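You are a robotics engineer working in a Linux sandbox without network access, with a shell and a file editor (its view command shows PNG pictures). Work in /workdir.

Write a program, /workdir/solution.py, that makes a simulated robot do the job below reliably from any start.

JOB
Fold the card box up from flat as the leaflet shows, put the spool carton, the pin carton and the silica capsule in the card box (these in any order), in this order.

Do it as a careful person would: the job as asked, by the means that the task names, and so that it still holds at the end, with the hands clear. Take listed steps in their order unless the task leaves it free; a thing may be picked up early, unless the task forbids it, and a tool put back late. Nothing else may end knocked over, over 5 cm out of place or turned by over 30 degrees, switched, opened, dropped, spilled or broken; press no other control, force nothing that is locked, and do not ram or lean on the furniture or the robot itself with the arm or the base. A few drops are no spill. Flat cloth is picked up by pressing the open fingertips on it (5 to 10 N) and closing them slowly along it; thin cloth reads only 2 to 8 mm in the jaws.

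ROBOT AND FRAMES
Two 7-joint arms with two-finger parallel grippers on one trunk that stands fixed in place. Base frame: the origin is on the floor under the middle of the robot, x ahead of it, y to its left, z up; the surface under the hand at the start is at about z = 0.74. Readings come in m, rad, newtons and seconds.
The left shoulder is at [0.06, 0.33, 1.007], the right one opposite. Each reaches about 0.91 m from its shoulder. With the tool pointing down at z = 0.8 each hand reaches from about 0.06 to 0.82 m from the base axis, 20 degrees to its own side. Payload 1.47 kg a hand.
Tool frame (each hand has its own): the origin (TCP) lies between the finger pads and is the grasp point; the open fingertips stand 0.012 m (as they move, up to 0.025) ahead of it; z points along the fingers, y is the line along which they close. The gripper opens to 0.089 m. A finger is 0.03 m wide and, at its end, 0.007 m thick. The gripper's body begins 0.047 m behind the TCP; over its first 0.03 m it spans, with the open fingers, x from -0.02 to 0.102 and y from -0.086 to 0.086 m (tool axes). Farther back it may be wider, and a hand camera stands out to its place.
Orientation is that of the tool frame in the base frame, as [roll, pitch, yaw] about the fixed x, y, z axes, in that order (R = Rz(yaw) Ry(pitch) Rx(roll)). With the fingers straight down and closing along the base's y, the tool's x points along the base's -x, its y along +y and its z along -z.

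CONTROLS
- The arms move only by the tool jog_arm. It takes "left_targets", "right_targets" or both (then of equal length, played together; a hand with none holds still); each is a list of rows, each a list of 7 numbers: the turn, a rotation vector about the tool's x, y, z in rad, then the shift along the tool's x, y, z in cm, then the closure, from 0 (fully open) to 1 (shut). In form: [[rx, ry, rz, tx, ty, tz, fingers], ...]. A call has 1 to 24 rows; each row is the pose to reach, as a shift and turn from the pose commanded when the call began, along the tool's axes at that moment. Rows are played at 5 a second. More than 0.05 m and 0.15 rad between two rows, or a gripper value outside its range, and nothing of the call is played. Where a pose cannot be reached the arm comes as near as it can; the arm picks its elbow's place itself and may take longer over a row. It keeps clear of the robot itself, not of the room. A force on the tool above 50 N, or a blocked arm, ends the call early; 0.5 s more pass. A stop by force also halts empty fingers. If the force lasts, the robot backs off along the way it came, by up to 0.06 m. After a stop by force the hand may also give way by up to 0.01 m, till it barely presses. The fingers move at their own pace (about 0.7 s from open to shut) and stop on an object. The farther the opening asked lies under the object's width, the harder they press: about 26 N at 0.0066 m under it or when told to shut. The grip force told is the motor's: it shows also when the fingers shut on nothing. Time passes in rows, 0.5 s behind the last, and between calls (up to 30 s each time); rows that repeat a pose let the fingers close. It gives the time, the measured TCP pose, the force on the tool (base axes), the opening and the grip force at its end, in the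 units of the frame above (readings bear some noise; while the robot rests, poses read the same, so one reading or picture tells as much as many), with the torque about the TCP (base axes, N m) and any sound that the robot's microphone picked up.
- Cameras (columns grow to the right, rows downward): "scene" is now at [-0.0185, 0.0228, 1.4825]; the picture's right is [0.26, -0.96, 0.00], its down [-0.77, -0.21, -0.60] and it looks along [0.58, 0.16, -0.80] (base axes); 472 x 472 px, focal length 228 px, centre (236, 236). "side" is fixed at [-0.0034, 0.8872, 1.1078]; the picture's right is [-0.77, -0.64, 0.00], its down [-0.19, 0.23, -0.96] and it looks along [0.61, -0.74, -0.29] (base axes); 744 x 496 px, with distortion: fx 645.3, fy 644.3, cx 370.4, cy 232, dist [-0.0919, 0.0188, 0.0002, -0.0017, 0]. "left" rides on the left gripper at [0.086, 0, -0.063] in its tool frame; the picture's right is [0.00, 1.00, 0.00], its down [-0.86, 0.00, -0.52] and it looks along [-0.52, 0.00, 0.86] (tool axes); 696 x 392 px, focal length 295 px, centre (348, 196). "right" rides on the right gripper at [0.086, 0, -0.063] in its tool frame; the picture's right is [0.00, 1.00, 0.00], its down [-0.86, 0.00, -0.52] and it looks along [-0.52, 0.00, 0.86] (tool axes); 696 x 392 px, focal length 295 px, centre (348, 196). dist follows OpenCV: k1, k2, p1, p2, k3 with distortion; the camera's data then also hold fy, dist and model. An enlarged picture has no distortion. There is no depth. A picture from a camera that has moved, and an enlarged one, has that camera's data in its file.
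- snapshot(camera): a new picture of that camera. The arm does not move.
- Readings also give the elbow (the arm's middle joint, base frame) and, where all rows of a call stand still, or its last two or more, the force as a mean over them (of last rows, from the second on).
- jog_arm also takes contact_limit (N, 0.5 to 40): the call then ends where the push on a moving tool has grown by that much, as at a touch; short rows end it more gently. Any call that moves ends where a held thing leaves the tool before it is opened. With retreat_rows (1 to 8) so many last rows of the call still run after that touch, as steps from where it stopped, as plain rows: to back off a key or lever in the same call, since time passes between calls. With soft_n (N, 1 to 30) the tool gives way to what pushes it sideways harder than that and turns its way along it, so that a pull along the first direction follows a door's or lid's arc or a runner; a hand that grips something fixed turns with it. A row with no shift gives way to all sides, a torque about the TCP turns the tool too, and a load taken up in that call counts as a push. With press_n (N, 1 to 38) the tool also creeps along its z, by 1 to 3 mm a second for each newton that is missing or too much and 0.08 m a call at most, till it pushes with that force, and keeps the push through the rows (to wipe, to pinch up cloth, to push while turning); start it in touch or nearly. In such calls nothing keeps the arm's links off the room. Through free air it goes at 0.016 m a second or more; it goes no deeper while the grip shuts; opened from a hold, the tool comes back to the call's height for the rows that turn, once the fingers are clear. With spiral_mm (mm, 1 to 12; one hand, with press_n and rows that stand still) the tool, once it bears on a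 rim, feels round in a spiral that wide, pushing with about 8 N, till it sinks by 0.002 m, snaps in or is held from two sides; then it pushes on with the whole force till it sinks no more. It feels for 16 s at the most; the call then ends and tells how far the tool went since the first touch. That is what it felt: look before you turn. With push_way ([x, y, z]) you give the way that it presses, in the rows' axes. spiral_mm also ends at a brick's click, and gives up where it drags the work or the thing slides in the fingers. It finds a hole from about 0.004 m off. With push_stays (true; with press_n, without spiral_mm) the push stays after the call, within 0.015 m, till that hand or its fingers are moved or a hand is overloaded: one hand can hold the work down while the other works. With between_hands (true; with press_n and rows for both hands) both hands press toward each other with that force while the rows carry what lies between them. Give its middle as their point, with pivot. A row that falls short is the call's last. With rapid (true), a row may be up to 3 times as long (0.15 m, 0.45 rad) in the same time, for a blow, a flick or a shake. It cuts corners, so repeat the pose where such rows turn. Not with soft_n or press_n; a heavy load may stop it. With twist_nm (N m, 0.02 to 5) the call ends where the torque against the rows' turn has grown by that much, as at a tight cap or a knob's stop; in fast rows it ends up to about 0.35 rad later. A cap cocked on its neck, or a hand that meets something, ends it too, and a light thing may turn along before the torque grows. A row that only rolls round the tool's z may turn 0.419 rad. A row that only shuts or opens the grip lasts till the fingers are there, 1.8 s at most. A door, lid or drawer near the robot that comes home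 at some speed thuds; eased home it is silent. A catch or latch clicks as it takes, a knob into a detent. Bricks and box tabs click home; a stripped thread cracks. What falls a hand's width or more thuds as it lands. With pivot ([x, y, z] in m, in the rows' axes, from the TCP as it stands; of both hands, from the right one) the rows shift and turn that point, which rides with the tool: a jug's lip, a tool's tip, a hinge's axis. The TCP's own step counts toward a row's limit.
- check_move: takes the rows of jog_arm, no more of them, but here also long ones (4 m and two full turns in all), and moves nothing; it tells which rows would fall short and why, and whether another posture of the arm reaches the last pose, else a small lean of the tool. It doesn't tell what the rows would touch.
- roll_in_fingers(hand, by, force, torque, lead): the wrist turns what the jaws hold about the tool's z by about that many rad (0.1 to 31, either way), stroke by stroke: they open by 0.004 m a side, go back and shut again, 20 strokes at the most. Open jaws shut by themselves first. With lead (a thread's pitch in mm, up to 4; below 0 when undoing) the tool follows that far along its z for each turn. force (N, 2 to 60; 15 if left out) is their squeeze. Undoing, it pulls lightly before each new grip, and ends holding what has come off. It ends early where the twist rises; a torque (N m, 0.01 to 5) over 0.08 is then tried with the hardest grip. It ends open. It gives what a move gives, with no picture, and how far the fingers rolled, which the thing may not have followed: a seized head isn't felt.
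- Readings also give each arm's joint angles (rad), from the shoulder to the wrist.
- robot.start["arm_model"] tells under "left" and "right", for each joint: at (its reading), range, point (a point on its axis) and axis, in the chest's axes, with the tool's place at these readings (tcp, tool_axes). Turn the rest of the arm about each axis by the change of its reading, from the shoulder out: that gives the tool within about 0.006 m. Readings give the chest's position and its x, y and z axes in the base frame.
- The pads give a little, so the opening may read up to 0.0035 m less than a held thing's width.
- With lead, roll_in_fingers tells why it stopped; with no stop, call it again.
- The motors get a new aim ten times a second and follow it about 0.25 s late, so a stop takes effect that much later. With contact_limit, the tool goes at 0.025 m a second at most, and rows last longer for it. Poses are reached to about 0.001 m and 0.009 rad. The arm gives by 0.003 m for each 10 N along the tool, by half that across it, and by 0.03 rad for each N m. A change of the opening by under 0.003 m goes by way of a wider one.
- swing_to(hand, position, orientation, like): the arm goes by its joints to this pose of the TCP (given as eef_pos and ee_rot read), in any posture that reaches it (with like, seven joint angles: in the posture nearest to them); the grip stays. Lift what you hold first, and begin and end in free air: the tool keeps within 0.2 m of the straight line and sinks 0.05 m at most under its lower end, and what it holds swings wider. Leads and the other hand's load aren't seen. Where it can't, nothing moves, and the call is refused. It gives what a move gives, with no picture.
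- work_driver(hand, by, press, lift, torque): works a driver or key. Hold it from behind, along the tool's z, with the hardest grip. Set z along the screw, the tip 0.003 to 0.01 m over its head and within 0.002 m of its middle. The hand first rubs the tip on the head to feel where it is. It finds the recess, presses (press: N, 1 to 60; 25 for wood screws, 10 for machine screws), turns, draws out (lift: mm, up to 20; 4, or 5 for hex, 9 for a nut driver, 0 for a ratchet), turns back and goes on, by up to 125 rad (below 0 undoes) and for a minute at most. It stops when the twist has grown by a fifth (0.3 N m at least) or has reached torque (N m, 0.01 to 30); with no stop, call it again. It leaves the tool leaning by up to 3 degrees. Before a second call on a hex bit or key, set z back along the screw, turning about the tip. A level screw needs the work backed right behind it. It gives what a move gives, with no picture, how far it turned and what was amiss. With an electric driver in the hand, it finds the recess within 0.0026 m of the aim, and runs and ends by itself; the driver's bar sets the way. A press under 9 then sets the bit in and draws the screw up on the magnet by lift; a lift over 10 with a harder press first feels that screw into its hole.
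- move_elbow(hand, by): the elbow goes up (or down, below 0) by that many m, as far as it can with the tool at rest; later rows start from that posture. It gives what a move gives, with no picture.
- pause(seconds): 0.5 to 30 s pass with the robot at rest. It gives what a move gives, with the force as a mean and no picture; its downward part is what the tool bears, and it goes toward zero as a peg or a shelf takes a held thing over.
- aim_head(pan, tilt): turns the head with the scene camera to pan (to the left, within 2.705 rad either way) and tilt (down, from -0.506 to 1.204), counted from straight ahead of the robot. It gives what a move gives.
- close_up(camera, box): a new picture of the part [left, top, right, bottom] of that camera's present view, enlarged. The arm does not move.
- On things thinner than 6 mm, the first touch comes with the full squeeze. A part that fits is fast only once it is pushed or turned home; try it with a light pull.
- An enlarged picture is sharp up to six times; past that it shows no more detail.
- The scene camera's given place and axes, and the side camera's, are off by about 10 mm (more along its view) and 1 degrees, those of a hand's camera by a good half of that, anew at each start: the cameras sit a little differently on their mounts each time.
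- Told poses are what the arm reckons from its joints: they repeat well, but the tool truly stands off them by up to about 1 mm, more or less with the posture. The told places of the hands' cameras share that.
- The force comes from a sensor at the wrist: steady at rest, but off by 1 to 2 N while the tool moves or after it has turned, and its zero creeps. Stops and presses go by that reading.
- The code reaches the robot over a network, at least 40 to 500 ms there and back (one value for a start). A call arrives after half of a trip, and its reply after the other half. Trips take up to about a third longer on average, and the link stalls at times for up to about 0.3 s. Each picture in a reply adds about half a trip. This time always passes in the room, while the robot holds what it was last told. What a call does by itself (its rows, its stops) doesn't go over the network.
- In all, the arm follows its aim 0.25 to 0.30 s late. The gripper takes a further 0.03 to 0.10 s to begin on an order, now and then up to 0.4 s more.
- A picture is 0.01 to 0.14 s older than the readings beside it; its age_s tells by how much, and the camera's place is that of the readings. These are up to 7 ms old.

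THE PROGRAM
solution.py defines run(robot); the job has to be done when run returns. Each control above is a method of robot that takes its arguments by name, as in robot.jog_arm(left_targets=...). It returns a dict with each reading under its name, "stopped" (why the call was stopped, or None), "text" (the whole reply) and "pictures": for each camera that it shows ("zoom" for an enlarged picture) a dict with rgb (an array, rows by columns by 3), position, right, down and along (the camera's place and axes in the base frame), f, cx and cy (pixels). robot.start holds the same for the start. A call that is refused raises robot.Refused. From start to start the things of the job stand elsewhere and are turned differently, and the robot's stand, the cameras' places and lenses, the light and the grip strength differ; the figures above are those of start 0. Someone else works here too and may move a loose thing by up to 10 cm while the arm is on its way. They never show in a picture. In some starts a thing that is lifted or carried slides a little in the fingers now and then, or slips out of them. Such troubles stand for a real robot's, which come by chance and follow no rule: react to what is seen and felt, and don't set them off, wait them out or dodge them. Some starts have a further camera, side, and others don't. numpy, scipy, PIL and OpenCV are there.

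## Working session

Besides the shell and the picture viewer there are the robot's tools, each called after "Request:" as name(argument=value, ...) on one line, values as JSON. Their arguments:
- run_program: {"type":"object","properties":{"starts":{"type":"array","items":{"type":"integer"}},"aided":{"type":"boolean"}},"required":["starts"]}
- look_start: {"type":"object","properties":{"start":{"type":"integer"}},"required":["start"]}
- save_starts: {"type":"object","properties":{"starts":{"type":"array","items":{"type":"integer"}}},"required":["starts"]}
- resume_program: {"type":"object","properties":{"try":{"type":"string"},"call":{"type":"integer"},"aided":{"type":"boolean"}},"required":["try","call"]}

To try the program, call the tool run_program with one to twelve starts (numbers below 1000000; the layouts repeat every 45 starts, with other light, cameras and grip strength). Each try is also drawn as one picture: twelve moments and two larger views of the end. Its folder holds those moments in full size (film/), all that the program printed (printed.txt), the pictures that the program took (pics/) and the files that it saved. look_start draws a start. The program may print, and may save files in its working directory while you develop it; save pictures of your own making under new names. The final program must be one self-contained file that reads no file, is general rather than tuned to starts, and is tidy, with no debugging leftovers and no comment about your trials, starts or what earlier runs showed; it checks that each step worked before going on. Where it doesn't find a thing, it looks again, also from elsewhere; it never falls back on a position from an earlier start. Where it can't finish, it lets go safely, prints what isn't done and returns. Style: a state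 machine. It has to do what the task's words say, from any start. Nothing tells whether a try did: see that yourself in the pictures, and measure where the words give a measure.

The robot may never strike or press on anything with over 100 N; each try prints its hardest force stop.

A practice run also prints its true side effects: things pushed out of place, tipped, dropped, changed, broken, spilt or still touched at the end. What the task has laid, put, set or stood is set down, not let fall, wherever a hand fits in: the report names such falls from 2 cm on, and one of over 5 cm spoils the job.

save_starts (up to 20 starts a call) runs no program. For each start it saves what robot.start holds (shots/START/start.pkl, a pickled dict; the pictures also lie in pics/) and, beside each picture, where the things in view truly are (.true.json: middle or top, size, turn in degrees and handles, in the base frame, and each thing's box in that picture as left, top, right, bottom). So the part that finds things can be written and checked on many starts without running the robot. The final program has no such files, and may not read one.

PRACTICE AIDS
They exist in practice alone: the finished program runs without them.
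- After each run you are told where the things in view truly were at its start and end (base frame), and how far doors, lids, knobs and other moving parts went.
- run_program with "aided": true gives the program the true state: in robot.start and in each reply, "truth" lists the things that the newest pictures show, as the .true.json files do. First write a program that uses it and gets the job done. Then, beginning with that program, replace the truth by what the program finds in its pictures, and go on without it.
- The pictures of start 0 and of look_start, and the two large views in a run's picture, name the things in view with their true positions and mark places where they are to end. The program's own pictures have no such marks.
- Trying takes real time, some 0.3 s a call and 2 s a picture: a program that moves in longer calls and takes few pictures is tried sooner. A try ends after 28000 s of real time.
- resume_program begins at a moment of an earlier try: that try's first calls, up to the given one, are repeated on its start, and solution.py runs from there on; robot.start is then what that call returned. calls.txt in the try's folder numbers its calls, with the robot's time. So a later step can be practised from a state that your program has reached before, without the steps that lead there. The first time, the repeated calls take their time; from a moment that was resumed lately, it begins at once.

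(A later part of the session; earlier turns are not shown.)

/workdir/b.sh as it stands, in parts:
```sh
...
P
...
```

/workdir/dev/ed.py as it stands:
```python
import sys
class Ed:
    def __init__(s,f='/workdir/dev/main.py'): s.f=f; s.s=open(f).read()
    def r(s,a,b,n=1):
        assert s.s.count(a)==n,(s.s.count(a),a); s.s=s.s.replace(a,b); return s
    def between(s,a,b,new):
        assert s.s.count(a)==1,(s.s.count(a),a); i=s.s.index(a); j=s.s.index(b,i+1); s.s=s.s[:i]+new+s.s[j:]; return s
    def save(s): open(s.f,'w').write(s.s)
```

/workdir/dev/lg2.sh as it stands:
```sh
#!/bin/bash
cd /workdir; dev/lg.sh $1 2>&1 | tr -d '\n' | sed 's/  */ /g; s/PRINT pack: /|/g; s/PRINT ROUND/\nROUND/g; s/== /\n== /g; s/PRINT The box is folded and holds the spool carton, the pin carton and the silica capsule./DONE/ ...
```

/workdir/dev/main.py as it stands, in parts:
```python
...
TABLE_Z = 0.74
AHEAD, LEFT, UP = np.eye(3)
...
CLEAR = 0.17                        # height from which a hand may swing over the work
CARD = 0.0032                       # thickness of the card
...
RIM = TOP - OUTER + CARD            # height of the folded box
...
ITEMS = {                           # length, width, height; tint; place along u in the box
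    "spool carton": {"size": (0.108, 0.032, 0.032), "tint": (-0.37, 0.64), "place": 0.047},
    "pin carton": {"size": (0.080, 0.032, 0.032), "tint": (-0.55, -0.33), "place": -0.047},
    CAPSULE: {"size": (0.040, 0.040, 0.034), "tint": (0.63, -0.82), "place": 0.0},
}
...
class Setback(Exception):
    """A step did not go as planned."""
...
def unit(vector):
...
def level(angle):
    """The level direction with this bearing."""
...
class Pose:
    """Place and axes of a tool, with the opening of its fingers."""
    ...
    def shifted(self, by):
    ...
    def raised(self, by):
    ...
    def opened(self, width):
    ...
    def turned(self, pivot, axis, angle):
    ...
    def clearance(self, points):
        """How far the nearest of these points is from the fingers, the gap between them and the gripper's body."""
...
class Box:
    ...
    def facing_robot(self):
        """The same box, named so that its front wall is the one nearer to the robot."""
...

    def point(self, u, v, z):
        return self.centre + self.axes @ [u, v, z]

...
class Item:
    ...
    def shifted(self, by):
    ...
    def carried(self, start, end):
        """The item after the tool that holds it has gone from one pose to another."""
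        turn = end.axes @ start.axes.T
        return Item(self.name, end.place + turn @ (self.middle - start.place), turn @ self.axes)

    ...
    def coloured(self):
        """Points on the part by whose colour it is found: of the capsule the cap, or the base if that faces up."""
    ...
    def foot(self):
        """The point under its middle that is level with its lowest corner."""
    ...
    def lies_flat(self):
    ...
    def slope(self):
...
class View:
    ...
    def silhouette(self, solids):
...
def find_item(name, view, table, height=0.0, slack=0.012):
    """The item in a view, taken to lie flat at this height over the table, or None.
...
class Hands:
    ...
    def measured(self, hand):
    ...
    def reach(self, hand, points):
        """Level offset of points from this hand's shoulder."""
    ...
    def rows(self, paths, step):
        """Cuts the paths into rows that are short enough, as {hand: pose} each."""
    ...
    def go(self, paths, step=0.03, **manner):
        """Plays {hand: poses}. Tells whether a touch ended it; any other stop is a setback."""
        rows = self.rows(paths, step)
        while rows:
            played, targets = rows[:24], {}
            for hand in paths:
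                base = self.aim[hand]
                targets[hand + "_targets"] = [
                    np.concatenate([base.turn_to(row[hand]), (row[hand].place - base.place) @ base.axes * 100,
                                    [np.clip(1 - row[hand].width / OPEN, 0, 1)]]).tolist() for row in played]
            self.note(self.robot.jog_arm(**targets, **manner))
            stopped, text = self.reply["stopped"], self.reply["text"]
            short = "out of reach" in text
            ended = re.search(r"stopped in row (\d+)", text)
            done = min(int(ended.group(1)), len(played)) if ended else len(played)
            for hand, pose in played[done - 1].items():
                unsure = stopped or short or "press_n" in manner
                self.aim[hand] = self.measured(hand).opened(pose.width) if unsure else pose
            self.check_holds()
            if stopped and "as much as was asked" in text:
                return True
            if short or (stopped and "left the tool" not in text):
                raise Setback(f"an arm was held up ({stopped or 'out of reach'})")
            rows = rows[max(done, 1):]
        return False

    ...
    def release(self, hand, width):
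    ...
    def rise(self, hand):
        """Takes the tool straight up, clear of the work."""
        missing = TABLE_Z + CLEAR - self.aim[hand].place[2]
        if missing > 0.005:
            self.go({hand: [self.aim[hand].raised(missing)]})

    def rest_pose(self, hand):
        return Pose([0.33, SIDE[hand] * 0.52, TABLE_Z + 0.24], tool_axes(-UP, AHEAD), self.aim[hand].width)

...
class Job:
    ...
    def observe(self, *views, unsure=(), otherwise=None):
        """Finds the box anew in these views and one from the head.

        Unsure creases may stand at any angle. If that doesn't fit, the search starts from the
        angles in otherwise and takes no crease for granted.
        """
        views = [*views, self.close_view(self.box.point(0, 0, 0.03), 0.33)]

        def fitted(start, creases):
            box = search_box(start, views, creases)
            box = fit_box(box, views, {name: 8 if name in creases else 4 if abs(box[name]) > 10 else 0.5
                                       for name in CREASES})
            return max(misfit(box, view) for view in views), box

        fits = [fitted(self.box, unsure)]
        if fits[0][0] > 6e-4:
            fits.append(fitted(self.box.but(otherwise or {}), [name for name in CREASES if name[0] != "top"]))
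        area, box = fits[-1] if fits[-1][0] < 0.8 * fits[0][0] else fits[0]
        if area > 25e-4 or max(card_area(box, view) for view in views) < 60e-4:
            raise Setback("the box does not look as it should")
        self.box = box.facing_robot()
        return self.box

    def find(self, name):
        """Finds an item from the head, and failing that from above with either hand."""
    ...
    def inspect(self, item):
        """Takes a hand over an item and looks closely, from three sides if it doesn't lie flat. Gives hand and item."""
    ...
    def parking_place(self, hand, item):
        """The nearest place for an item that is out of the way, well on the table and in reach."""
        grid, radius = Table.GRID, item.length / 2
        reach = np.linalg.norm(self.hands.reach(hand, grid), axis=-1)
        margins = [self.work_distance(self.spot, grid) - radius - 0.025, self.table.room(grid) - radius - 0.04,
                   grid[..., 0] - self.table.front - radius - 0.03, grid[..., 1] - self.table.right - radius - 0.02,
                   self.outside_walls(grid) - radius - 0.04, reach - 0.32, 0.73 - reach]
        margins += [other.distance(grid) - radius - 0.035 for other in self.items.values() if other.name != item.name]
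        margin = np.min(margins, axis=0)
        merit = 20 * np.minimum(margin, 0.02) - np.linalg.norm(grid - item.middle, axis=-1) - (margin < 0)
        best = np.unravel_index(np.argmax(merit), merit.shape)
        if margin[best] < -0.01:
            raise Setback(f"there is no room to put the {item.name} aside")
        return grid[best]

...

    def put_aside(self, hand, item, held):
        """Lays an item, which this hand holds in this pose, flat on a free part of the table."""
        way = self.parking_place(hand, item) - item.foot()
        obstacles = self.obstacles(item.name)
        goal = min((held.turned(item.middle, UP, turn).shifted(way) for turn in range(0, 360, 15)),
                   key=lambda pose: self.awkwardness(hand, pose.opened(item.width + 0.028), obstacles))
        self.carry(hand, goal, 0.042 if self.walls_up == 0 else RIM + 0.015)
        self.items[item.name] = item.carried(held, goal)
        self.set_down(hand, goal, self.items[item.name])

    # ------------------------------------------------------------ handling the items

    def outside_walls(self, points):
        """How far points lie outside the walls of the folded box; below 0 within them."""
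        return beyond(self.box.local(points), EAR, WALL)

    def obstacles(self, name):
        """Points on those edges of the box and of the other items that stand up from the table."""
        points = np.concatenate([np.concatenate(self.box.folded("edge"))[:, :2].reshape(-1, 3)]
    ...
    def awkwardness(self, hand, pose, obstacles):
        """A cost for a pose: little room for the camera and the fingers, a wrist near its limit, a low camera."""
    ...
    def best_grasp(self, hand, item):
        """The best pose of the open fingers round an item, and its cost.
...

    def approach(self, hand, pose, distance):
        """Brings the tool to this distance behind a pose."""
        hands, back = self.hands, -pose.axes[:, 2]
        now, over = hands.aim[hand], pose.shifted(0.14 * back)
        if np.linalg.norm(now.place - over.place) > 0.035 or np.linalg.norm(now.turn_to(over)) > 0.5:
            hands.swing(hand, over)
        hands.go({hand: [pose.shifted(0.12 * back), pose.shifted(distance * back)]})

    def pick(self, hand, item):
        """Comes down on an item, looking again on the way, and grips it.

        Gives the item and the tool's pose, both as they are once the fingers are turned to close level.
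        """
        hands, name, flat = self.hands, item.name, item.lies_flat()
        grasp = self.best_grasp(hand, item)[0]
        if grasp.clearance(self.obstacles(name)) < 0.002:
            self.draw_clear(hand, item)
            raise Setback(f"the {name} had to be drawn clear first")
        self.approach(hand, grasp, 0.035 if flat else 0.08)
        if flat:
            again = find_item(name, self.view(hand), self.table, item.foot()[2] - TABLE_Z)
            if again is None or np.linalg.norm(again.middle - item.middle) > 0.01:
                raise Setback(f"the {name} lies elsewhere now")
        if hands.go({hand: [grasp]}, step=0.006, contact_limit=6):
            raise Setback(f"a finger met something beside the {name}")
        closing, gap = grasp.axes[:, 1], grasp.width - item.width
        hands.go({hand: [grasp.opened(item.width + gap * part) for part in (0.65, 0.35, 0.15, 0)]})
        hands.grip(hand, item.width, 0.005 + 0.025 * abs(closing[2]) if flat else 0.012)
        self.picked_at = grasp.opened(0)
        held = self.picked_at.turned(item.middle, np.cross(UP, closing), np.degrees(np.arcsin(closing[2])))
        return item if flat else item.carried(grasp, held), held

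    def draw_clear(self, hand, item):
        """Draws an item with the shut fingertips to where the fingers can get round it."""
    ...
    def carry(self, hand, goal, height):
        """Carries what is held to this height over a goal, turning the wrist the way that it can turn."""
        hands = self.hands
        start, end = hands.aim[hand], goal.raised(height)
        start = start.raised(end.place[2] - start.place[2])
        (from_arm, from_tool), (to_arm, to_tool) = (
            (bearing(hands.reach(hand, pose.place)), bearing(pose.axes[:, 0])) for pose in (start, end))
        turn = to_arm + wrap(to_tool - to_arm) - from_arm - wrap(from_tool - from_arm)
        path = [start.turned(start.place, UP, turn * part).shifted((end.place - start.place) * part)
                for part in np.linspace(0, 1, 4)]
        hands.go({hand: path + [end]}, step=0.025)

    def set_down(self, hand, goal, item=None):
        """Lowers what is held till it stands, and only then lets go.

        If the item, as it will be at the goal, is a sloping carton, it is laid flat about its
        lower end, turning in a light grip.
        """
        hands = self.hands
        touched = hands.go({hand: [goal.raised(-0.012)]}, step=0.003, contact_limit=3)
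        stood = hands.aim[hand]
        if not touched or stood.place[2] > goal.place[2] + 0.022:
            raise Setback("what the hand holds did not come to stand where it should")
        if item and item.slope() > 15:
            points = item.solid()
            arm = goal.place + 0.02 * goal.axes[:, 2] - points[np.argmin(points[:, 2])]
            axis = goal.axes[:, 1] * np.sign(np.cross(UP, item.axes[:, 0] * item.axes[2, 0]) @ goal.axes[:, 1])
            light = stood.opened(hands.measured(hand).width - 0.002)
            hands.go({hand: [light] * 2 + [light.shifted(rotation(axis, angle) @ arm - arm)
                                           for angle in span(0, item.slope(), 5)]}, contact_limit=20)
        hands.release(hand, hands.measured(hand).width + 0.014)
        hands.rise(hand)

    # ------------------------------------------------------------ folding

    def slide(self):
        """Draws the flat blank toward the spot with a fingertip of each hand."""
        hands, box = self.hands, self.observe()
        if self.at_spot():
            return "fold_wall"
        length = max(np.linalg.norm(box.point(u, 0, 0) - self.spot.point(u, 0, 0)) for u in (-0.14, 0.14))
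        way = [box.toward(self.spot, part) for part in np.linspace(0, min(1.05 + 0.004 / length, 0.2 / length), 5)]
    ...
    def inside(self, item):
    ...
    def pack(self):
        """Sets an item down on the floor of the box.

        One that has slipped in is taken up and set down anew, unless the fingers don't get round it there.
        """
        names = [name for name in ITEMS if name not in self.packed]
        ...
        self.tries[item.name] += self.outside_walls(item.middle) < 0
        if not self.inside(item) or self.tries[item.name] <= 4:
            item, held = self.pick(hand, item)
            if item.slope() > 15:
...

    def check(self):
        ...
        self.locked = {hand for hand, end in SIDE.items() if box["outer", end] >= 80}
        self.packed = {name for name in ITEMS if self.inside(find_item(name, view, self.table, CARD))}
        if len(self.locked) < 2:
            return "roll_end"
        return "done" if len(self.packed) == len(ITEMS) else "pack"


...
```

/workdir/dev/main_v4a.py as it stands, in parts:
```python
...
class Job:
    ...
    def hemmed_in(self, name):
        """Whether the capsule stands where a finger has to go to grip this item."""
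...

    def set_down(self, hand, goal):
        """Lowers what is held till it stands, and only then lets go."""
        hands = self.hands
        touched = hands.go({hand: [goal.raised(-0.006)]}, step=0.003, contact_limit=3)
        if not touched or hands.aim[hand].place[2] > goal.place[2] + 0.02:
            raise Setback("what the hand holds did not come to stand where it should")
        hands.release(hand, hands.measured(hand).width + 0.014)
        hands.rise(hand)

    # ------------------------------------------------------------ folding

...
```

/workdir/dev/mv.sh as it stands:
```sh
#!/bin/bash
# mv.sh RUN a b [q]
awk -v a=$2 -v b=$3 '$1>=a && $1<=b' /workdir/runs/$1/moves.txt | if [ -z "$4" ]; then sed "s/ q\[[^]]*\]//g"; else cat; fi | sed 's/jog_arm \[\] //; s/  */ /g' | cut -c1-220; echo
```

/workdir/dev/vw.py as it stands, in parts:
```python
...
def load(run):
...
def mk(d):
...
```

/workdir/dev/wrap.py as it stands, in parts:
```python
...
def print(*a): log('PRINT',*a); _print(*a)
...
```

```bash
cd /workdir && python3 - <<'P'
import sys; sys.path.insert(0,'dev')
from ed import Ed
e=Ed()
# re-plan after a stop that is not a setback
e.r('''        rows = self.rows(paths, step)
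        while rows:
            played, targets = rows[:24], {}
''','''        while rows := self.rows(paths, step):
            played, targets = rows[:24], {}
''')
e.r('''            rows = rows[max(done, 1):]
''','''            paths = {hand: [row[hand] for row in rows[max(done, 1):]] for hand in paths}
''')
e.between('''        """Takes the tool straight up, clear of the work."""''','''    def rest_pose''','''        """Takes the tool up, clear of the work, and inward if the arm is nearly stretched."""
        pose = self.aim[hand]
        missing, offset = TABLE_Z + CLEAR - pose.place[2], self.reach(hand, pose.place - 0.2 * pose.axes[:, 2])
        if missing > 0.005:
            self.go({hand: [pose.raised(missing).shifted(unit(offset) * min(0, 0.71 - np.linalg.norm(offset)))]})

''')
# items follow the box
e.r('''        self.box = box.facing_robot()
        return self.box
''','''        for name in self.packed:
            self.items[name] = self.items[name].carried(self.box.pose(), box.pose())
        self.box = box.facing_robot()
        return self.box
''')
e.r('''    def point(self, u, v, z):''','''    def pose(self):
        return Pose(self.centre, self.axes, 0)

    def point(self, u, v, z):''')
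e.r('The item after the tool that holds it has gone from one pose to another.','The item after what holds it has gone from one pose to another.')
# second look
e.between('''        hands, name, flat = self.hands, item.name, item.lies_flat()''','''        if hands.go({hand: [grasp]}, step=0.006''','''        hands, name, flat = self.hands, item.name, item.lies_flat()
        if self.hemmed_in(hand, item):
            self.draw_clear(hand, item)
            raise Setback(f"the {name} had to be drawn clear first")
        grasp = self.best_grasp(hand, item)[0]
        self.approach(hand, grasp, 0.035 if flat else 0.08)
        view = self.view(hand)
        expected = view.silhouette([item.coloured()]) > 0
        if view.table[expected].sum() > 0.2 * expected.sum():
            raise Setback(f"the {name} lies elsewhere now")
''')
e.r('''    def approach(self, hand''','''    def hemmed_in(self, hand, item):
        return self.best_grasp(hand, item)[0].clearance(self.obstacles(item.name)) < 0.002

    def approach(self, hand''')
e.r('''        if not self.inside(item) or self.tries[item.name] <= 4:
''','''        if not self.inside(item) or (self.tries[item.name] <= 4 and not self.hemmed_in(hand, item)):
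''')
e.r('''        self.packed = {name for name in ITEMS if self.inside(find_item(name, view, self.table, CARD))}
''','''        self.packed = {name for name in ITEMS if self.inside(find_item(name, view, self.table, CARD))
                       or self.inside(self.inspect(self.find(name))[1])}
''')
e.between('''    def set_down(self, hand, goal, item=None):''','''    # ------------------------------------------------------------ folding''','''    def set_down(self, hand, goal):
        """Lowers what is held till it stands, and only then lets go."""
        hands = self.hands
        touched = hands.go({hand: [goal.raised(-0.012)]}, step=0.003, contact_limit=3)
        if not touched or hands.aim[hand].place[2] > goal.place[2] + 0.022:
            raise Setback("what the hand holds did not come to stand where it should")
        hands.release(hand, hands.measured(hand).width + 0.014)
        hands.rise(hand)

''')
e.between('''    def put_aside(self, hand, item, held):''','''    # ------------------------------------------------------------ handling''','''    def put_aside(self, hand, item, held):
        """Lays an item, which this hand holds in this pose, on a free part of the table.

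        The tool leans, as far as its camera allows, to bring a sloping carton level.
        """
        uphill = item.axes[:, 0] * item.axes[2, 0] @ held.axes[:, 0] > 0 and item.slope() < 70
        lean = min(item.slope(), 25) if uphill else -min(item.slope(), 65)
        laid = held.turned(item.middle, held.axes[:, 1], lean)
        way = self.parking_place(hand, item) - item.carried(held, laid).foot()
        obstacles = self.obstacles(item.name)
        goal = min((laid.turned(item.middle, UP, turn).shifted(way) for turn in range(0, 360, 15)),
                   key=lambda pose: self.awkwardness(hand, pose.opened(item.width + 0.028), obstacles))
        self.carry(hand, goal, 0.042 if self.walls_up == 0 else RIM + 0.015)
        self.items[item.name] = item.carried(held, goal)
        self.set_down(hand, goal)

''')
e.r('reach - 0.32, 0.73 - reach]','reach - 0.32 - 0.002 * item.slope(), 0.73 - reach]')
e.r('''        start, end = hands.aim[hand], goal.raised(height)
''','''        start = hands.aim[hand]
        end = goal.raised(height + max(0, self.picked_at.place[2] - goal.place[2]))
''')
e.save()
P
cat > dev/t_bare.py <<'P'
import sys,glob,os,re; sys.path.insert(0,'dev')
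import vw,numpy as np,main as M
fr=[]
for p in sorted(glob.glob('runs/03[23]*'))+glob.glob('runs/035_start2')+glob.glob('runs/035_start31'):
    D=vw.load(os.path.basename(p))
    for a,b in zip(D,D[1:]):
        if a['cam']==b['cam']!='scene' and b['n']-a['n']==2 and a['state'] in('pack','make_room') and b['hands'][b['cam']][0][2]<0.83 and b['n']<500:
            va,vb=vw.mk(a),vw.mk(b); pl=b['hands'][b['cam']][0]
            its=[M.find_item(n,va,None,0,0.0025) for n in M.ITEMS]; its=[i for i in its if i]
            if not its: continue
            it=min(its,key=lambda i:np.linalg.norm(i.middle-pl)); ex=vb.silhouette([it.coloured()])>0
            fr.append((round(float(vb.table[ex].mean()),3),p[5:],b['n'],it.name[:3],round(np.linalg.norm(it.middle-b['T'][it.name]['centre'])*1e3)))
print(len(fr),sorted(fr)[-8:])
P
python3 dev/t_bare.py; grep -n "inspect\|lies elsewhere\|made out" runs/035_start31/log.txt runs/035_start2/log.txt | head -5;  grep -n "item silica" runs/035_start31/log.txt | head -12 | cut -c1-140; grep -n "item silica" runs/035_start2/log.txt | head -12 | cut -c1-140
```

```text
60 [(0.037, '035_start2', 325, 'spo', 1), (0.038, '033_start5011', 357, 'pin', 1), (0.039, '032_start44', 36, 'pin', 1), (0.039, '033_start5011', 371, 'pin', 1), (0.042, '033_start1003', 314, 'pin', 1), (0.045, '032_start15', 36, 'pin', 1), (0.046, '035_start31', 343, 'pin', 2), (0.05, '035_start2', 346, 'pin', 1)]
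runs/035_start2/log.txt:135:PRINT pack: the pin carton lies elsewhere now
runs/035_start2/log.txt:282:PRINT out the pin carton lies elsewhere now
runs/035_start2/log.txt:318:PRINT pack: the pin carton lies elsewhere now
runs/035_start2/log.txt:325:PRINT pack: the pin carton lies elsewhere now
runs/035_start2/log.txt:332:PRINT pack: the pin carton lies elsewhere now
4:  [26] item silica capsule [ 0.4023 -0.3935  0.757 ] yaw -34 slope 0 up 1.00 err [ 0.3 -0.5 -0. ] -0 tilt 0
11:  [31] item silica capsule [ 0.4018 -0.3932  0.757 ] yaw 6 slope 0 up 1.00 err [-0.2 -0.2  0. ] -0 tilt 0
19:  [48] item silica capsule [ 0.4018 -0.3932  0.757 ] yaw 66 slope 0 up 1.00 err [-0.2 -0.2  0. ] 0 tilt 0
35:  [90] item silica capsule [ 0.4018 -0.3932  0.757 ] yaw 6 slope 0 up 1.00 err [-0.2 -0.2  0. ] -0 tilt 0
48:  [126] item silica capsule [ 0.4018 -0.3932  0.757 ] yaw 66 slope 0 up 1.00 err [-0.2 -0.2  0. ] 0 tilt 0
90:  [302] item silica capsule [ 0.4018 -0.3932  0.757 ] yaw 6 slope 0 up 1.00 err [-0.2 -0.2  0. ] -0 tilt 0
99:  [317] item silica capsule [ 0.4018 -0.3932  0.757 ] yaw 6 slope 0 up 1.00 err [-0.2 -0.2  0. ] -0 tilt 0
108:  [338] item silica capsule [ 0.4018 -0.3932  0.757 ] yaw 66 slope 0 up 1.00 err [-0.2 -0.2  0. ] 0 tilt 0
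116:  [353] item silica capsule [ 0.4018 -0.3932  0.757 ] yaw 6 slope 0 up 1.00 err [-0.2 -0.2  0. ] -0 tilt 0
124:  [373] item silica capsule [ 0.4018 -0.3932  0.757 ] yaw 66 slope 0 up 1.00 err [-0.2 -0.2  0. ] 0 tilt 0
125:  [376] item silica capsule [ 0.4015 -0.3925  0.757 ] yaw 72 slope 0 up 1.00 err [-0.5  0.5  0. ] 0 tilt 0
126:  [378] item silica capsule [ 0.4012 -0.3927  0.757 ] yaw 7 slope 0 up 1.00 err [-0.8  0.3  0. ] -0 tilt 0
4:  [26] item silica capsule [ 0.8105 -0.1542  0.757 ] yaw 33 slope 0 up 1.00 err [ 3.5 -0.2 -0. ] -0 tilt 0
11:  [31] item silica capsule [ 0.81   -0.1543  0.757 ] yaw 83 slope 0 up 1.00 err [ 3.  -0.3  0. ] -0 tilt 0
19:  [48] item silica capsule [ 0.81   -0.1543  0.757 ] yaw 13 slope 0 up 1.00 err [ 3.  -0.3  0. ] 0 tilt 0
35:  [91] item silica capsule [ 0.81   -0.1544  0.757 ] yaw 52 slope 0 up 1.00 err [ 3.  -0.4  0. ] -0 tilt 0
48:  [127] item silica capsule [ 0.81   -0.1543  0.757 ] yaw -48 slope 0 up 1.00 err [ 3.  -0.3  0. ] 0 tilt 0
90:  [304] item silica capsule [ 0.8099 -0.1544  0.757 ] yaw -37 slope 0 up 1.00 err [ 2.9 -0.4  0. ] 0 tilt 0
99:  [320] item silica capsule [ 0.8099 -0.1544  0.757 ] yaw 2 slope 0 up 1.00 err [ 2.9 -0.4  0. ] 0 tilt 0
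108:  [341] item silica capsule [ 0.81   -0.1544  0.757 ] yaw 52 slope 0 up 1.00 err [ 3.  -0.4  0. ] -0 tilt 0
116:  [356] item silica capsule [ 0.81   -0.1544  0.757 ] yaw 2 slope 0 up 1.00 err [ 3.  -0.4  0. ] 0 tilt 0
124:  [375] item silica capsule [ 0.81   -0.1544  0.757 ] yaw 62 slope 0 up 1.00 err [ 3.  -0.4  0. ] -0 tilt 0
132:  [394] item silica capsule [ 0.81   -0.1544  0.757 ] yaw 62 slope 0 up 1.00 err [ 3.  -0.4  0. ] -0 tilt 0
139:  [406] item silica capsule [ 0.81   -0.1544  0.757 ] yaw -58 slope 0 up 1.00 err [ 3.  -0.4  0. ] 0 tilt 0
```

```bash
cd /workdir && python3 - <<'P'
import sys; sys.path.insert(0,'dev')
from ed import Ed
e=Ed()
e.r('lean = min(item.slope(), 25) if uphill else -min(item.slope(), 65)','lean = -min(item.slope(), 25) if uphill else min(item.slope(), 65)').save()
e=Ed('/workdir/dev/x_drop.py')
e.r('N=5','N=7').r('_DROP.update(ITEMS);','_DROP.update(list(ITEMS)[:2 if rnd<4 else 3]);')
e.r("        job.packed=set(); job.tries","        if any(job.outside_walls(job.items[n].middle)<0 for n in ITEMS): break\n        job.tries")
e.r("_DROP.clear(); _S[0]='out'","_DROP.clear(); _S[0]='out'; job.packed=set()").save()
P
./b.sh - 0 dev/x_drop.py
```

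```text
(no output)
```

Request:
run_program(starts=[34,17,31,3029], aided=true)

```text
start 34: the program ran to its end; ended at 838 s after 489 calls; force stops 0; side effects: sample pin was dropped, not set down; pin carton was let fall 8 cm into its place; picture: runs/036_start34/film.png
truly, at the start (base frame, m): card box middle [0.594, -0.18, 0.741], turned 95.0 degrees; spool carton middle [0.68, 0.214, 0.756], turned 158.0 degrees; card box inside top [0.59, -0.181, 0.743], turned 95.0 degrees; pin carton middle [0.764, -0.298, 0.756], turned 144.0 degrees; silica capsule middle [0.738, -0.416, 0.757], turned 59.0 degrees; card box back wall middle [0.496, -0.189, 0.741], turned to 0.0 degrees (shut 90.0, open 0.0); card box left back ear middle [0.51, -0.323, 0.741], turned to 0.0 degrees (shut 90.0, open 0.0); card box right back ear middle [0.486, -0.055, 0.741], turned to 0.0 degrees (shut 90.0, open 0.0); card box right inner wall middle [0.576, 0.028, 0.741], turned to 0.0 degrees (shut 90.0, open 0.0); card box right wall top middle [0.579, -0.006, 0.741], turned to 0.0 degrees (shut 90.0, open 0.0); card box left outer wall middle [0.606, -0.32, 0.741], turned to 0.0 degrees (shut 90.0, open 0.0); card box right outer wall middle [0.582, -0.041, 0.741], turned to 0.0 degrees (shut 90.0, open 0.0); card box left wall top middle [0.609, -0.355, 0.741], turned to 0.0 degrees (shut 90.0, open 0.0); card box left inner wall middle [0.612, -0.389, 0.741], turned to 0.0 degrees (shut 90.0, open 0.0)
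truly, at the end (base frame, m): card box middle [0.441, 0.094, 0.741], turned -79.0 degrees; spool carton middle [0.707, 0.165, 0.756], turned 71.0 degrees; card box inside top [0.445, 0.095, 0.743], turned -79.0 degrees; pin carton middle [0.465, 0.014, 0.759], turned 101.0 degrees; silica capsule middle [0.67, 0.031, 0.757], turned 88.0 degrees; punch holder middle [0.506, 0.605, 0.76], turned -90.0 degrees; card box left wall top middle [0.421, 0.198, 0.804], turned to 91.9 degrees (shut 90.0, open 0.0); card box left outer wall middle [0.421, 0.201, 0.773], turned to 89.5 degrees (shut 90.0, open 0.0); card box left front ear middle [0.384, 0.19, 0.773], turned to 89.6 degrees (shut 90.0, open 0.0); card box left inner wall middle [0.422, 0.194, 0.773], turned to 87.5 degrees (shut 90.0, open 0.0); card box left back ear middle [0.459, 0.205, 0.773], turned to 89.6 degrees (shut 90.0, open 0.0); top plate middle [0.686, 0.605, 0.751], turned -90.0 degrees
truly, parts that move: card box back wall turns from 90 (shut) to 0 (open) degrees: 0 at the start, 0 to 153.3 on the way, 87.5 at the end; card box left back ear turns from 90 (shut) to 0 (open) degrees: 0 at the start, -53 to 158.1 on the way, 89.6 at the end; card box right back ear turns from 90 (shut) to 0 (open) degrees: 0 at the start, -53 to 155.6 on the way, 89.6 at the end; card box right inner wall turns from 90 (shut) to 0 (open) degrees: 0 at the start, 0 to 109.5 on the way, 88.8 at the end; card box right wall top turns from 90 (shut) to 0 (open) degrees: 0 at the start, 0 to 90.7 on the way, 90.5 at the end; card box left outer wall turns from 90 (shut) to 0 (open) degrees: 0 at the start, 0 to 90.4 on the way, 89.5 at the end; card box right outer wall turns from 90 (shut) to 0 (open) degrees: 0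 at the start, -0.1 to 90.4 on the way, 89.5 at the end; card box left wall top turns from 90 (shut) to 0 (open) degrees: 0 at the start, 0 to 92 on the way, 91.9 at the end

start 17: the program ran to its end; ended at 807 s after 470 calls; force stops 0; side effects: sample pin was dropped, not set down; pin carton was let fall 8 cm into its place; picture: runs/036_start17/film.png
truly, at the start (base frame, m): card box middle [0.528, 0.085, 0.741], turned 118.0 degrees; spool carton middle [0.504, 0.339, 0.756], turned 17.0 degrees; card box inside top [0.524, 0.083, 0.743], turned 118.0 degrees; pin carton middle [0.418, -0.368, 0.756], turned -28.0 degrees; silica capsule middle [0.471, -0.257, 0.757], turned 26.0 degrees; card box left back ear middle [0.507, -0.08, 0.741], turned to 0.0 degrees (shut 90.0, open 0.0); card box right outer wall middle [0.461, 0.208, 0.741], turned to 0.0 degrees (shut 90.0, open 0.0); card box right back ear middle [0.378, 0.158, 0.741], turned to 0.0 degrees (shut 90.0, open 0.0); card box right wall top middle [0.444, 0.239, 0.741], turned to 0.0 degrees (shut 90.0, open 0.0); card box right inner wall middle [0.428, 0.269, 0.741], turned to 0.0 degrees (shut 90.0, open 0.0); card box back wall middle [0.441, 0.038, 0.741], turned to 0.0 degrees (shut 90.0, open 0.0); card box right front ear middle [0.549, 0.25, 0.741], turned to 0.0 degrees (shut 90.0, open 0.0); card box left wall top middle [0.611, -0.069, 0.741], turned to 0.0 degrees (shut 90.0, open 0.0); card box left outer wall middle [0.595, -0.038, 0.741], turned to 0.0 degrees (shut 90.0, open 0.0); card box left inner wall middle [0.628, -0.099, 0.741], turned to 0.0 degrees (shut 90.0, open 0.0); card box front wall middle [0.614, 0.132, 0.741], turned to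 0.0 degrees (shut 90.0, open 0.0)
truly, at the end (base frame, m): card box middle [0.435, 0.117, 0.741], turned -98.0 degrees; spool carton middle [0.662, 0.195, 0.756], turned 3.0 degrees; card box inside top [0.439, 0.117, 0.743], turned -98.0 degrees; pin carton middle [0.426, 0.045, 0.759], turned -92.0 degrees; silica capsule middle [0.626, 0.065, 0.757], turned 177.0 degrees; stop post middle [0.456, 0.645, 0.786], turned -90.0 degrees; round punch middle [0.456, 0.705, 0.767], turned -90.0 degrees; punch holder middle [0.456, 0.705, 0.76], turned -90.0 degrees; card box left wall top middle [0.45, 0.222, 0.804], turned to 90.8 degrees (shut 90.0, open 0.0); card box left front ear middle [0.412, 0.227, 0.773], turned to 89.6 degrees (shut 90.0, open 0.0); card box left outer wall middle [0.45, 0.225, 0.773], turned to 89.5 degrees (shut 90.0, open 0.0); card box left inner wall middle [0.449, 0.218, 0.773], turned to 88.5 degrees (shut 90.0, open 0.0); card box left back ear middle [0.487, 0.216, 0.773], turned to 89.6 degrees (shut 90.0, open 0.0); top plate middle [0.636, 0.705, 0.751], turned -90.0 degrees; card box front wall middle [0.368, 0.127, 0.773], turned to 87.9 degrees (shut 90.0, open 0.0)
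truly, parts that move: card box left back ear turns from 90 (shut) to 0 (open) degrees: 0 at the start, -52.3 to 156.6 on the way, 89.6 at the end; card box right outer wall turns from 90 (shut) to 0 (open) degrees: 0 at the start, 0 to 90.4 on the way, 89.5 at the end; card box right back ear turns from 90 (shut) to 0 (open) degrees: 0 at the start, -52.3 to 157.3 on the way, 89.6 at the end; card box right wall top turns from 90 (shut) to 0 (open) degrees: 0 at the start, 0 to 91.6 on the way, 91.5 at the end; card box right inner wall turns from 90 (shut) to 0 (open) degrees: 0 at the start, 0 to 110.3 on the way, 87.9 at the end; card box back wall turns from 90 (shut) to 0 (open) degrees: 0 at the start, 0 to 153.2 on the way, 87.1 at the end; card box right front ear turns from 90 (shut) to 0 (open) degrees: 0 at the start, -51.5 to 149.5 on the way, 89.6 at the end; card box left wall top turns from 90 (shut) to 0 (open) degrees: 0 at the start, 0 to 91.7 on the way, 90.8 at the end

start 31: the program ran to its end; ended at 3498 s after 1763 calls; force stops 0; side effects: sample pin was dropped, not set down; sample drier was dropped, not set down; pin carton was let fall 8 cm into its place; silica capsule was let fall 5 cm into its place; picture: runs/036_start31/film.png
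truly, at the start (base frame, m): card box middle [0.438, -0.131, 0.741], turned 135.0 degrees; spool carton middle [0.52, 0.276, 0.756], turned -46.0 degrees; card box inside top [0.435, -0.134, 0.743], turned 135.0 degrees; pin carton middle [0.639, -0.349, 0.756], turned 158.0 degrees; silica capsule middle [0.402, -0.393, 0.757], turned -68.0 degrees; card box front wall middle [0.508, -0.061, 0.741], turned to 0.0 degrees (shut 90.0, open 0.0); card box left back ear middle [0.465, -0.295, 0.741], turned to 0.0 degrees (shut 90.0, open 0.0); card box right front ear middle [0.411, 0.033, 0.741], turned to 0.0 degrees (shut 90.0, open 0.0); card box back wall middle [0.369, -0.2, 0.741], turned to 0.0 degrees (shut 90.0, open 0.0); card box left outer wall middle [0.537, -0.23, 0.741], turned to 0.0 degrees (shut 90.0, open 0.0); card box left front ear middle [0.602, -0.158, 0.741], turned to 0.0 degrees (shut 90.0, open 0.0); card box left wall top middle [0.562, -0.254, 0.741], turned to 0.0 degrees (shut 90.0, open 0.0); leaflet middle [0.808, 0.098, 0.873], turned -82.0 degrees; card box left inner wall middle [0.586, -0.279, 0.741], turned to 0.0 degrees (shut 90.0, open 0.0); card box right outer wall middle [0.339, -0.032, 0.741], turned to 0.0 degrees (shut 90.0, open 0.0); card box right wall top middle [0.314, -0.007, 0.741], turned to 0.0 degrees (shut 90.0, open 0.0)
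truly, at the end (base frame, m): card box middle [0.336, 0.061, 0.741], turned -86.0 degrees; spool carton middle [0.334, 0.094, 0.759], turned -86.0 degrees; card box inside top [0.34, 0.061, 0.743], turned -86.0 degrees; pin carton middle [0.338, 0.031, 0.759], turned 94.0 degrees; silica capsule middle [0.455, 0.086, 0.759], turned 101.0 degrees; stop post middle [0.406, 0.645, 0.786], turned -90.0 degrees; round punch middle [0.406, 0.705, 0.767], turned -90.0 degrees; punch holder middle [0.406, 0.705, 0.76], turned -90.0 degrees; top plate middle [0.586, 0.705, 0.751], turned -90.0 degrees; card box left wall top middle [0.328, 0.166, 0.804], turned to 91.0 degrees (shut 90.0, open 0.0); card box left outer wall middle [0.328, 0.169, 0.773], turned to 89.5 degrees (shut 90.0, open 0.0); card box left back ear middle [0.366, 0.168, 0.773], turned to 89.6 degrees (shut 90.0, open 0.0); card box left inner wall middle [0.328, 0.162, 0.773], turned to 88.3 degrees (shut 90.0, open 0.0); card box left front ear middle [0.291, 0.163, 0.773], turned to 89.6 degrees (shut 90.0, open 0.0)
truly, parts that move: card box front wall turns from 90 (shut) to 0 (open) degrees: 0 at the start, 0 to 152.9 on the way, 88 at the end; card box left back ear turns from 90 (shut) to 0 (open) degrees: 0 at the start, -54.5 to 153.8 on the way, 89.6 at the end; card box right front ear turns from 90 (shut) to 0 (open) degrees: 0 at the start, -51.5 to 152.2 on the way, 89.6 at the end; card box back wall turns from 90 (shut) to 0 (open) degrees: 0 at the start, 0 to 153.8 on the way, 88.1 at the end; card box left outer wall turns from 90 (shut) to 0 (open) degrees: 0 at the start, 0 to 90.4 on the way, 89.5 at the end; card box left front ear turns from 90 (shut) to 0 (open) degrees: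 0 at the start, -51.5 to 150 on the way, 89.6 at the end; card box left wall top turns from 90 (shut) to 0 (open) degrees: 0 at the start, 0 to 91.2 on the way, 91 at the end; card box left inner wall turns from 90 (shut) to 0 (open) degrees: 0 at the start, 0 to 108.2 on the way, 88.3 at the end

start 3029: the program ran to its end; ended at 2303 s after 1102 calls; force stops 0; side effects: spool carton was let fall 4 cm into its place; picture: runs/036_start3029/film.png
truly, at the start (base frame, m): card box middle [0.619, 0.15, 0.741], turned 133.0 degrees; spool carton middle [0.743, 0.445, 0.756], turned 21.0 degrees; card box inside top [0.616, 0.147, 0.743], turned 133.0 degrees; pin carton middle [0.543, -0.243, 0.756], turned -51.0 degrees; silica capsule middle [0.637, -0.185, 0.757], turned 140.0 degrees; card box right inner wall middle [0.477, 0.303, 0.741], turned to 0.0 degrees (shut 90.0, open 0.0); card box right wall top middle [0.5, 0.278, 0.741], turned to 0.0 degrees (shut 90.0, open 0.0); card box right outer wall middle [0.524, 0.253, 0.741], turned to 0.0 degrees (shut 90.0, open 0.0); card box right back ear middle [0.457, 0.183, 0.741], turned to 0.0 degrees (shut 90.0, open 0.0); card box right front ear middle [0.599, 0.315, 0.741], turned to 0.0 degrees (shut 90.0, open 0.0); card box back wall middle [0.547, 0.083, 0.741], turned to 0.0 degrees (shut 90.0, open 0.0); card box front wall middle [0.691, 0.217, 0.741], turned to 0.0 degrees (shut 90.0, open 0.0); stop post middle [0.556, 0.645, 0.786], turned -90.0 degrees; card box left back ear middle [0.64, -0.015, 0.741], turned to 0.0 degrees (shut 90.0, open 0.0); card box left outer wall middle [0.714, 0.047, 0.741], turned to 0.0 degrees (shut 90.0, open 0.0)
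truly, at the end (base frame, m): card box middle [0.514, 0.07, 0.741], turned -95.0 degrees; spool carton middle [0.544, 0.138, 0.79], turned -14.0 degrees; card box inside top [0.518, 0.07, 0.743], turned -95.0 degrees; pin carton middle [0.507, 0.022, 0.759], turned -95.0 degrees; silica capsule middle [0.514, 0.075, 0.76], turned -124.0 degrees; stop post middle [0.556, 0.645, 0.786], turned -90.0 degrees; punch holder middle [0.556, 0.705, 0.76], turned -90.0 degrees; card box left front ear middle [0.485, 0.178, 0.773], turned to 89.6 degrees (shut 90.0, open 0.0); card box left wall top middle [0.522, 0.175, 0.804], turned to 90.5 degrees (shut 90.0, open 0.0); card box left outer wall middle [0.523, 0.178, 0.773], turned to 89.5 degrees (shut 90.0, open 0.0); card box left inner wall middle [0.522, 0.171, 0.773], turned to 88.9 degrees (shut 90.0, open 0.0)
truly, parts that move: card box right inner wall turns from 90 (shut) to 0 (open) degrees: 0 at the start, 0 to 108.8 on the way, 88.8 at the end; card box right wall top turns from 90 (shut) to 0 (open) degrees: 0 at the start, 0 to 90.8 on the way, 90.5 at the end; card box right outer wall turns from 90 (shut) to 0 (open) degrees: 0 at the start, 0 to 90.4 on the way, 89.5 at the end; card box right back ear turns from 90 (shut) to 0 (open) degrees: 0 at the start, -44.6 to 155.9 on the way, 89.6 at the end; card box right front ear turns from 90 (shut) to 0 (open) degrees: 0 at the start, -47.7 to 150.9 on the way, 89.6 at the end; card box back wall turns from 90 (shut) to 0 (open) degrees: 0 at the start, 0 to 151 on the way, 86.9 at the end; card box front wall turns from 90 (shut) to 0 (open) degrees: 0 at the start, 0 to 151.9 on the way, 88 at the end; card box left back ear turns from 90 (shut) to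 0 (open) degrees: 0 at the start, -44.6 to 157.4 on the way, 89.6 at the end
```

```bash
cd /workdir; dev/lg2.sh 036 | sed 's/survey@0.*<click, click>+ <click, click>+//; s/pack@/@/g' | cut -c1-900; grep -h "TUMBLED.*carton" runs/036_start31/log.txt | awk '{for(i=1;i<=NF;i++) if($i=="slope") printf "%s%s:%s ",$1,$3,$(i+1)}'; echo; grep -h "TUMBLED.*carton" runs/036_start3029/log.txt | awk '{for(i=1;i<=NF;i++) if($i=="slope") printf "%s%s:%s ",$1,$3,$(i+1)}'
```

```text
== 036_start17 @318 |DROP spool d=-0.014 @337+ |DROP pin d=-0.022 @382++ check@410 DONE 
ROUND [('spo', [47, 1, 19], 90), ('pin', [-72, 0, 19], 0), ('sil', [-1, 1, 20], 0)] PRINT out pin drawn PRINT out pin drawn END 470 806.5 real 834
== 036_start3029 @356 |DROP spool d=0.030 @375+ |DROP pin d=-0.010 @413++ check@453 DONE 
ROUND [('spo', [45, -1, 19], 90), ('pin', [-49, 1, 19], 0), ('sil', [-2, 0, 20], 0)] @512 |DROP spool d=-0.022 @528 |an arm was held up (out of reach) @556 |an arm was held up (out of reach) @583 |an arm was held up (out of reach) @610 |an arm was held up (out of reach) @637 |an arm was held up (out of reach) @664 |an arm was held up (out of reach) @691 |DROP pin d=-0.024 @706++ |an arm was held up (out of reach) @777 |an arm was held up (out of reach) @802 |an arm was held up (out of reach) @827 |an arm was held up (out of reach) @852 |an arm was held up (out of reach) @877 |an arm was held up (out of reach) @902 |an arm was held up (out of reach) @927 |an arm was held up (out of reach) @952 |an arm was held up (out of reach) @977 |an arm was held up (out of reach) @1002 |an arm was held up (out of reach) @1027 |an arm was held up (out of reach) @1052 |an arm was held up (out of reach) 
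ROUND [('spo', [70, 24, 50], 90), ('pin', [-48, -3, 19], 0), ('sil', [5, -0, 20], 0)] END 1102 2302.4 real 1856
== 036_start31 @294 <thud> |DROP spool d=0.023 @313+ |DROP pin d=0.028 @349+ |capsule lies elsewhere now @380+ check@399 DONE 
ROUND [('spo', [44, 1, 19], 0), ('pin', [-47, 2, 19], 90), ('sil', [2, -1, 20], 0)] @458 |DROP spool d=0.031 @474+ |DROP pin d=0.011 @510++ check@550 DONE 
ROUND [('spo', [48, 2, 19], 0), ('pin', [-46, 1, 19], 90), ('sil', [2, -2, 20], 0)] @609 <thud> |DROP spool d=0.034 @625+ |DROP pin d=-0.003 @661+++ check@727 DONE 
ROUND [('spo', [49, -0, 19], 0), ('pin', [-46, 0, 19], 180), ('sil', [2, -1, 20], 0)] @786 |DROP spool d=-0.020 @802+ |DROP pin d=-0.006 @839++ check@880 DONE 
ROUND [('spo', [41, 2, 19], 0), ('pin', [-45, 1, 19], 180), ('sil', [2, -1, 20], 0)] @939 |DROP spool d=-0.003 @955 |spool is not to be made out under hand @970+ |DROP pin d=0.026 @1014+ |DROP capsule d=-0.027 @1048+ check@1076 DONE 
ROUND [('spo', [39, -1, 19], 0), ('pin', [-36, 0, 19], 90), ('sil', [3, 0, 20], 0)] @1136 |DROP spool d=0.001 @1152++ |DROP pin d=-0.021 @1220++ |DROP capsule d=0.017 @1281 |capsule drawn @1299 |what hand holds did not come to stand where it should @1328 |what hand holds did not come to stand where it should @1357 |what hand holds did not come to stand where it should @1386 |what hand holds did not come to stand where it should @1415 |what hand holds did not come to stand where it should @1444 |what hand holds did not come to stand where it should @1473 |what hand holds did not come to stand where it should @1502 |what hand holds did not come to stand where it should @1531 |what hand holds did not come to stand where it should @1560 |what hand holds did not come to stand where it should @1589 |what hand holds did not come to stand where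 it should @1618 |what hand holds did not come to st
ROUND [('spo', [33, 0, 19], 0), ('pin', [-30, -0, 19], 0), ('sil', [16, 121, 19], 88)] END 1763 3497.9 real 2625
== 036_start34 @312 |DROP spool d=-0.010 @331++ <thud> |DROP pin d=-0.019 @399++ check@427 DONE 
ROUND [('spo', [46, -1, 19], 180), ('pin', [-84, 8, 19], 0), ('sil', [0, -2, 20], 0)] PRINT out pin drawn PRINT out pin drawn END 489 838.2 real 862
[447]spool:0 [598]spool:0 [675]pin:88 [775]spool:0 [928]spool:0 [984]spool:0 [1125]spool:0 [1172]spool:58 [1234]pin:87 
[501]spool:1 [543]spool:45 [570]spool:44 [597]spool:43 [624]spool:43 [651]spool:42 [678]spool:43 [764]spool:44 [789]spool:43 [814]spool:43 [839]spool:42 [864]spool:42 [889]spool:42 [914]spool:42 [939]spool:44 [964]spool:44 [989]spool:43 [1014]spool:43 [1039]spool:43 [1064]spool:42 [1089]spool:42 
```

```bash
cd /workdir && sed -n '/\[528\] t=/,/\[556\] t=/p' runs/036_start3029/log.txt | cut -c1-250 | tail -6;  dev/mv.sh 036_start3029 544 553 | cut -c1-170; grep "^55[01] " runs/036_start3029/moves.txt; sed -n '/\[955\] t=/,/\[970\] t=/p' runs/036_start31/log.txt | cut -c1-150; grep -B3 "capsule lies elsewhere" runs/036_start31/log.txt | cut -c1-150;  grep -A4 "capsule lies elsewhere" runs/036_start31/log.txt | cut -c1-150
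```

```text
  [536] item spool carton None ([0.545, 0.13, 0.791], 90)
  [543] TUMBLED spool carton [0.546  0.1298 0.7886] yaw -4 slope 45 up 0.71 err [ 1.  -0.2 -2.4] -90 tilt 90
   ![550] jog_arm ['left hand out of reach, approached as far as the arm can: row 14 (row 14: the arm is stretched; short by 0.018 m and 0.0 rad)']
PRINT pack: an arm was held up (out of reach)
   ![553] jog_arm ['stopped in row 6 (left hand): touch']
[556] t=1154 STATE pack clicks 0
544 1121.8 swing_to l [0.5754 0.1281 0.9791] F[ 0.1 0.1 -0.3] w0.0601
545 1123.3 l [0.5756 0.1282 0.9202] F[ 0.1 0.2 -0.1] w0.0601
547 1128.2 jog_arm ['contact_limit'] l [0.5756 0.1276 0.8397] F[-0.2 -0.3 0. ] w0.0601
548 1130.7 l [0.5756 0.1276 0.8395] F[-0.1 -0.1 -0.1] w0.0319
549 1132.7 l [0.5755 0.1275 0.8395] F[-0.4 -0.3 -0.1] w0.0319
550 1136.5 l [0.7492 0.1803 0.9201] F[ 0. 0.3 -3. ] w0.0319
551 1139.7 l [0.5749 0.1279 0.9212] F[-0.2 0.1 -3. ] w0.0319
552 1145.5 jog_arm ['contact_limit'] l [0.575 0.1281 0.8511] F[ 0.1 0.2 -2.8] w0.0319
553 1147.7 jog_arm ['contact_limit'] l [0.5752 0.1278 0.8397] F[ 0.1 0.1 -2.1] w0.0319

550 1136.5 jog_arm [] l [0.7492 0.1803 0.9201] F[ 0.   0.3 -3. ] w0.0319 q[ 0.2  1.1 -0.   0.4  0.   1.6  0.1]
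551 1139.7 jog_arm [] l [0.5749 0.1279 0.9212] F[-0.2  0.1 -3. ] w0.0319 q[0.4 0.3 0.  1.8 0.  1.1 0.3]
[955] t=1878 STATE pack clicks 0
  [956] obs [0.0] 0.2s (0.341,0.064,3.3) err(-1.0,1.2,-0.1) Wf=89/88 Wb=88/88 Elf=83/90 Elb=90/90 Ol=90/90 Tl=63/91 Il=90/88 Erf=89/90 Erb=91/90 Or=89
  [957] item spool carton [0.4306 0.1772 0.756 ] yaw 2 slope 0 up 1.00 err [ 37.6  15.2 -65. ] -0 tilt 4
  [958] item pin carton [ 0.5922 -0.0537  0.756 ] yaw 32 slope 0 up 1.00 err [0.2 0.3 0. ] -1 tilt 180
  [959] item silica capsule [0.5717 0.0654 0.757 ] yaw 42 slope 0 up 1.00 err [0.7 0.4 0. ] 0 tilt 0
  [962] item spool carton None ([0.393, 0.162, 0.821], 4)
  [969] TUMBLED spool carton None ([0.393, 0.162, 0.821], 4)
PRINT pack: the spool carton is not to be made out under the hand
[970] t=1900 STATE pack clicks 0
  [372] obs [0.0] 0.3s (0.354,0.051,3.3) err(-1.4,0.1,0.2) Wf=87/88 Wb=88/88 Elf=88/90 Elb=90/90 Ol=89/90 Tl=84/91 Il=90/88 Erf=89/90 Erb=91/90 Or=89/
  [373] item silica capsule [ 0.4016 -0.3933  0.757 ] yaw 66 slope 0 up 1.00 err [-0.4 -0.3  0. ] 0 tilt 0
  [376] item silica capsule [ 0.4013 -0.3926  0.757 ] yaw -49 slope 0 up 1.00 err [-0.7  0.4  0. ] -0 tilt 0
PRINT pack: the silica capsule lies elsewhere now
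PRINT pack: the silica capsule lies elsewhere now
[380] t=782 STATE pack clicks 0
  [381] obs [0.0] 0.2s (0.354,0.051,3.3) err(-1.3,0.1,0.2) Wf=87/88 Wb=88/88 Elf=88/90 Elb=90/90 Ol=89/90 Tl=84/91 Il=90/88 Erf=89/90 Erb=91/90 Or=89/
  [382] item silica capsule [ 0.3671 -0.3505  0.757 ] yaw -11 slope 0 up 1.00 err [-0.9 -0.5  0. ] -0 tilt 0
  [385] item silica capsule [ 0.3672 -0.3506  0.757 ] yaw 54 slope 0 up 1.00 err [-0.8 -0.6  0. ] 0 tilt 0
```

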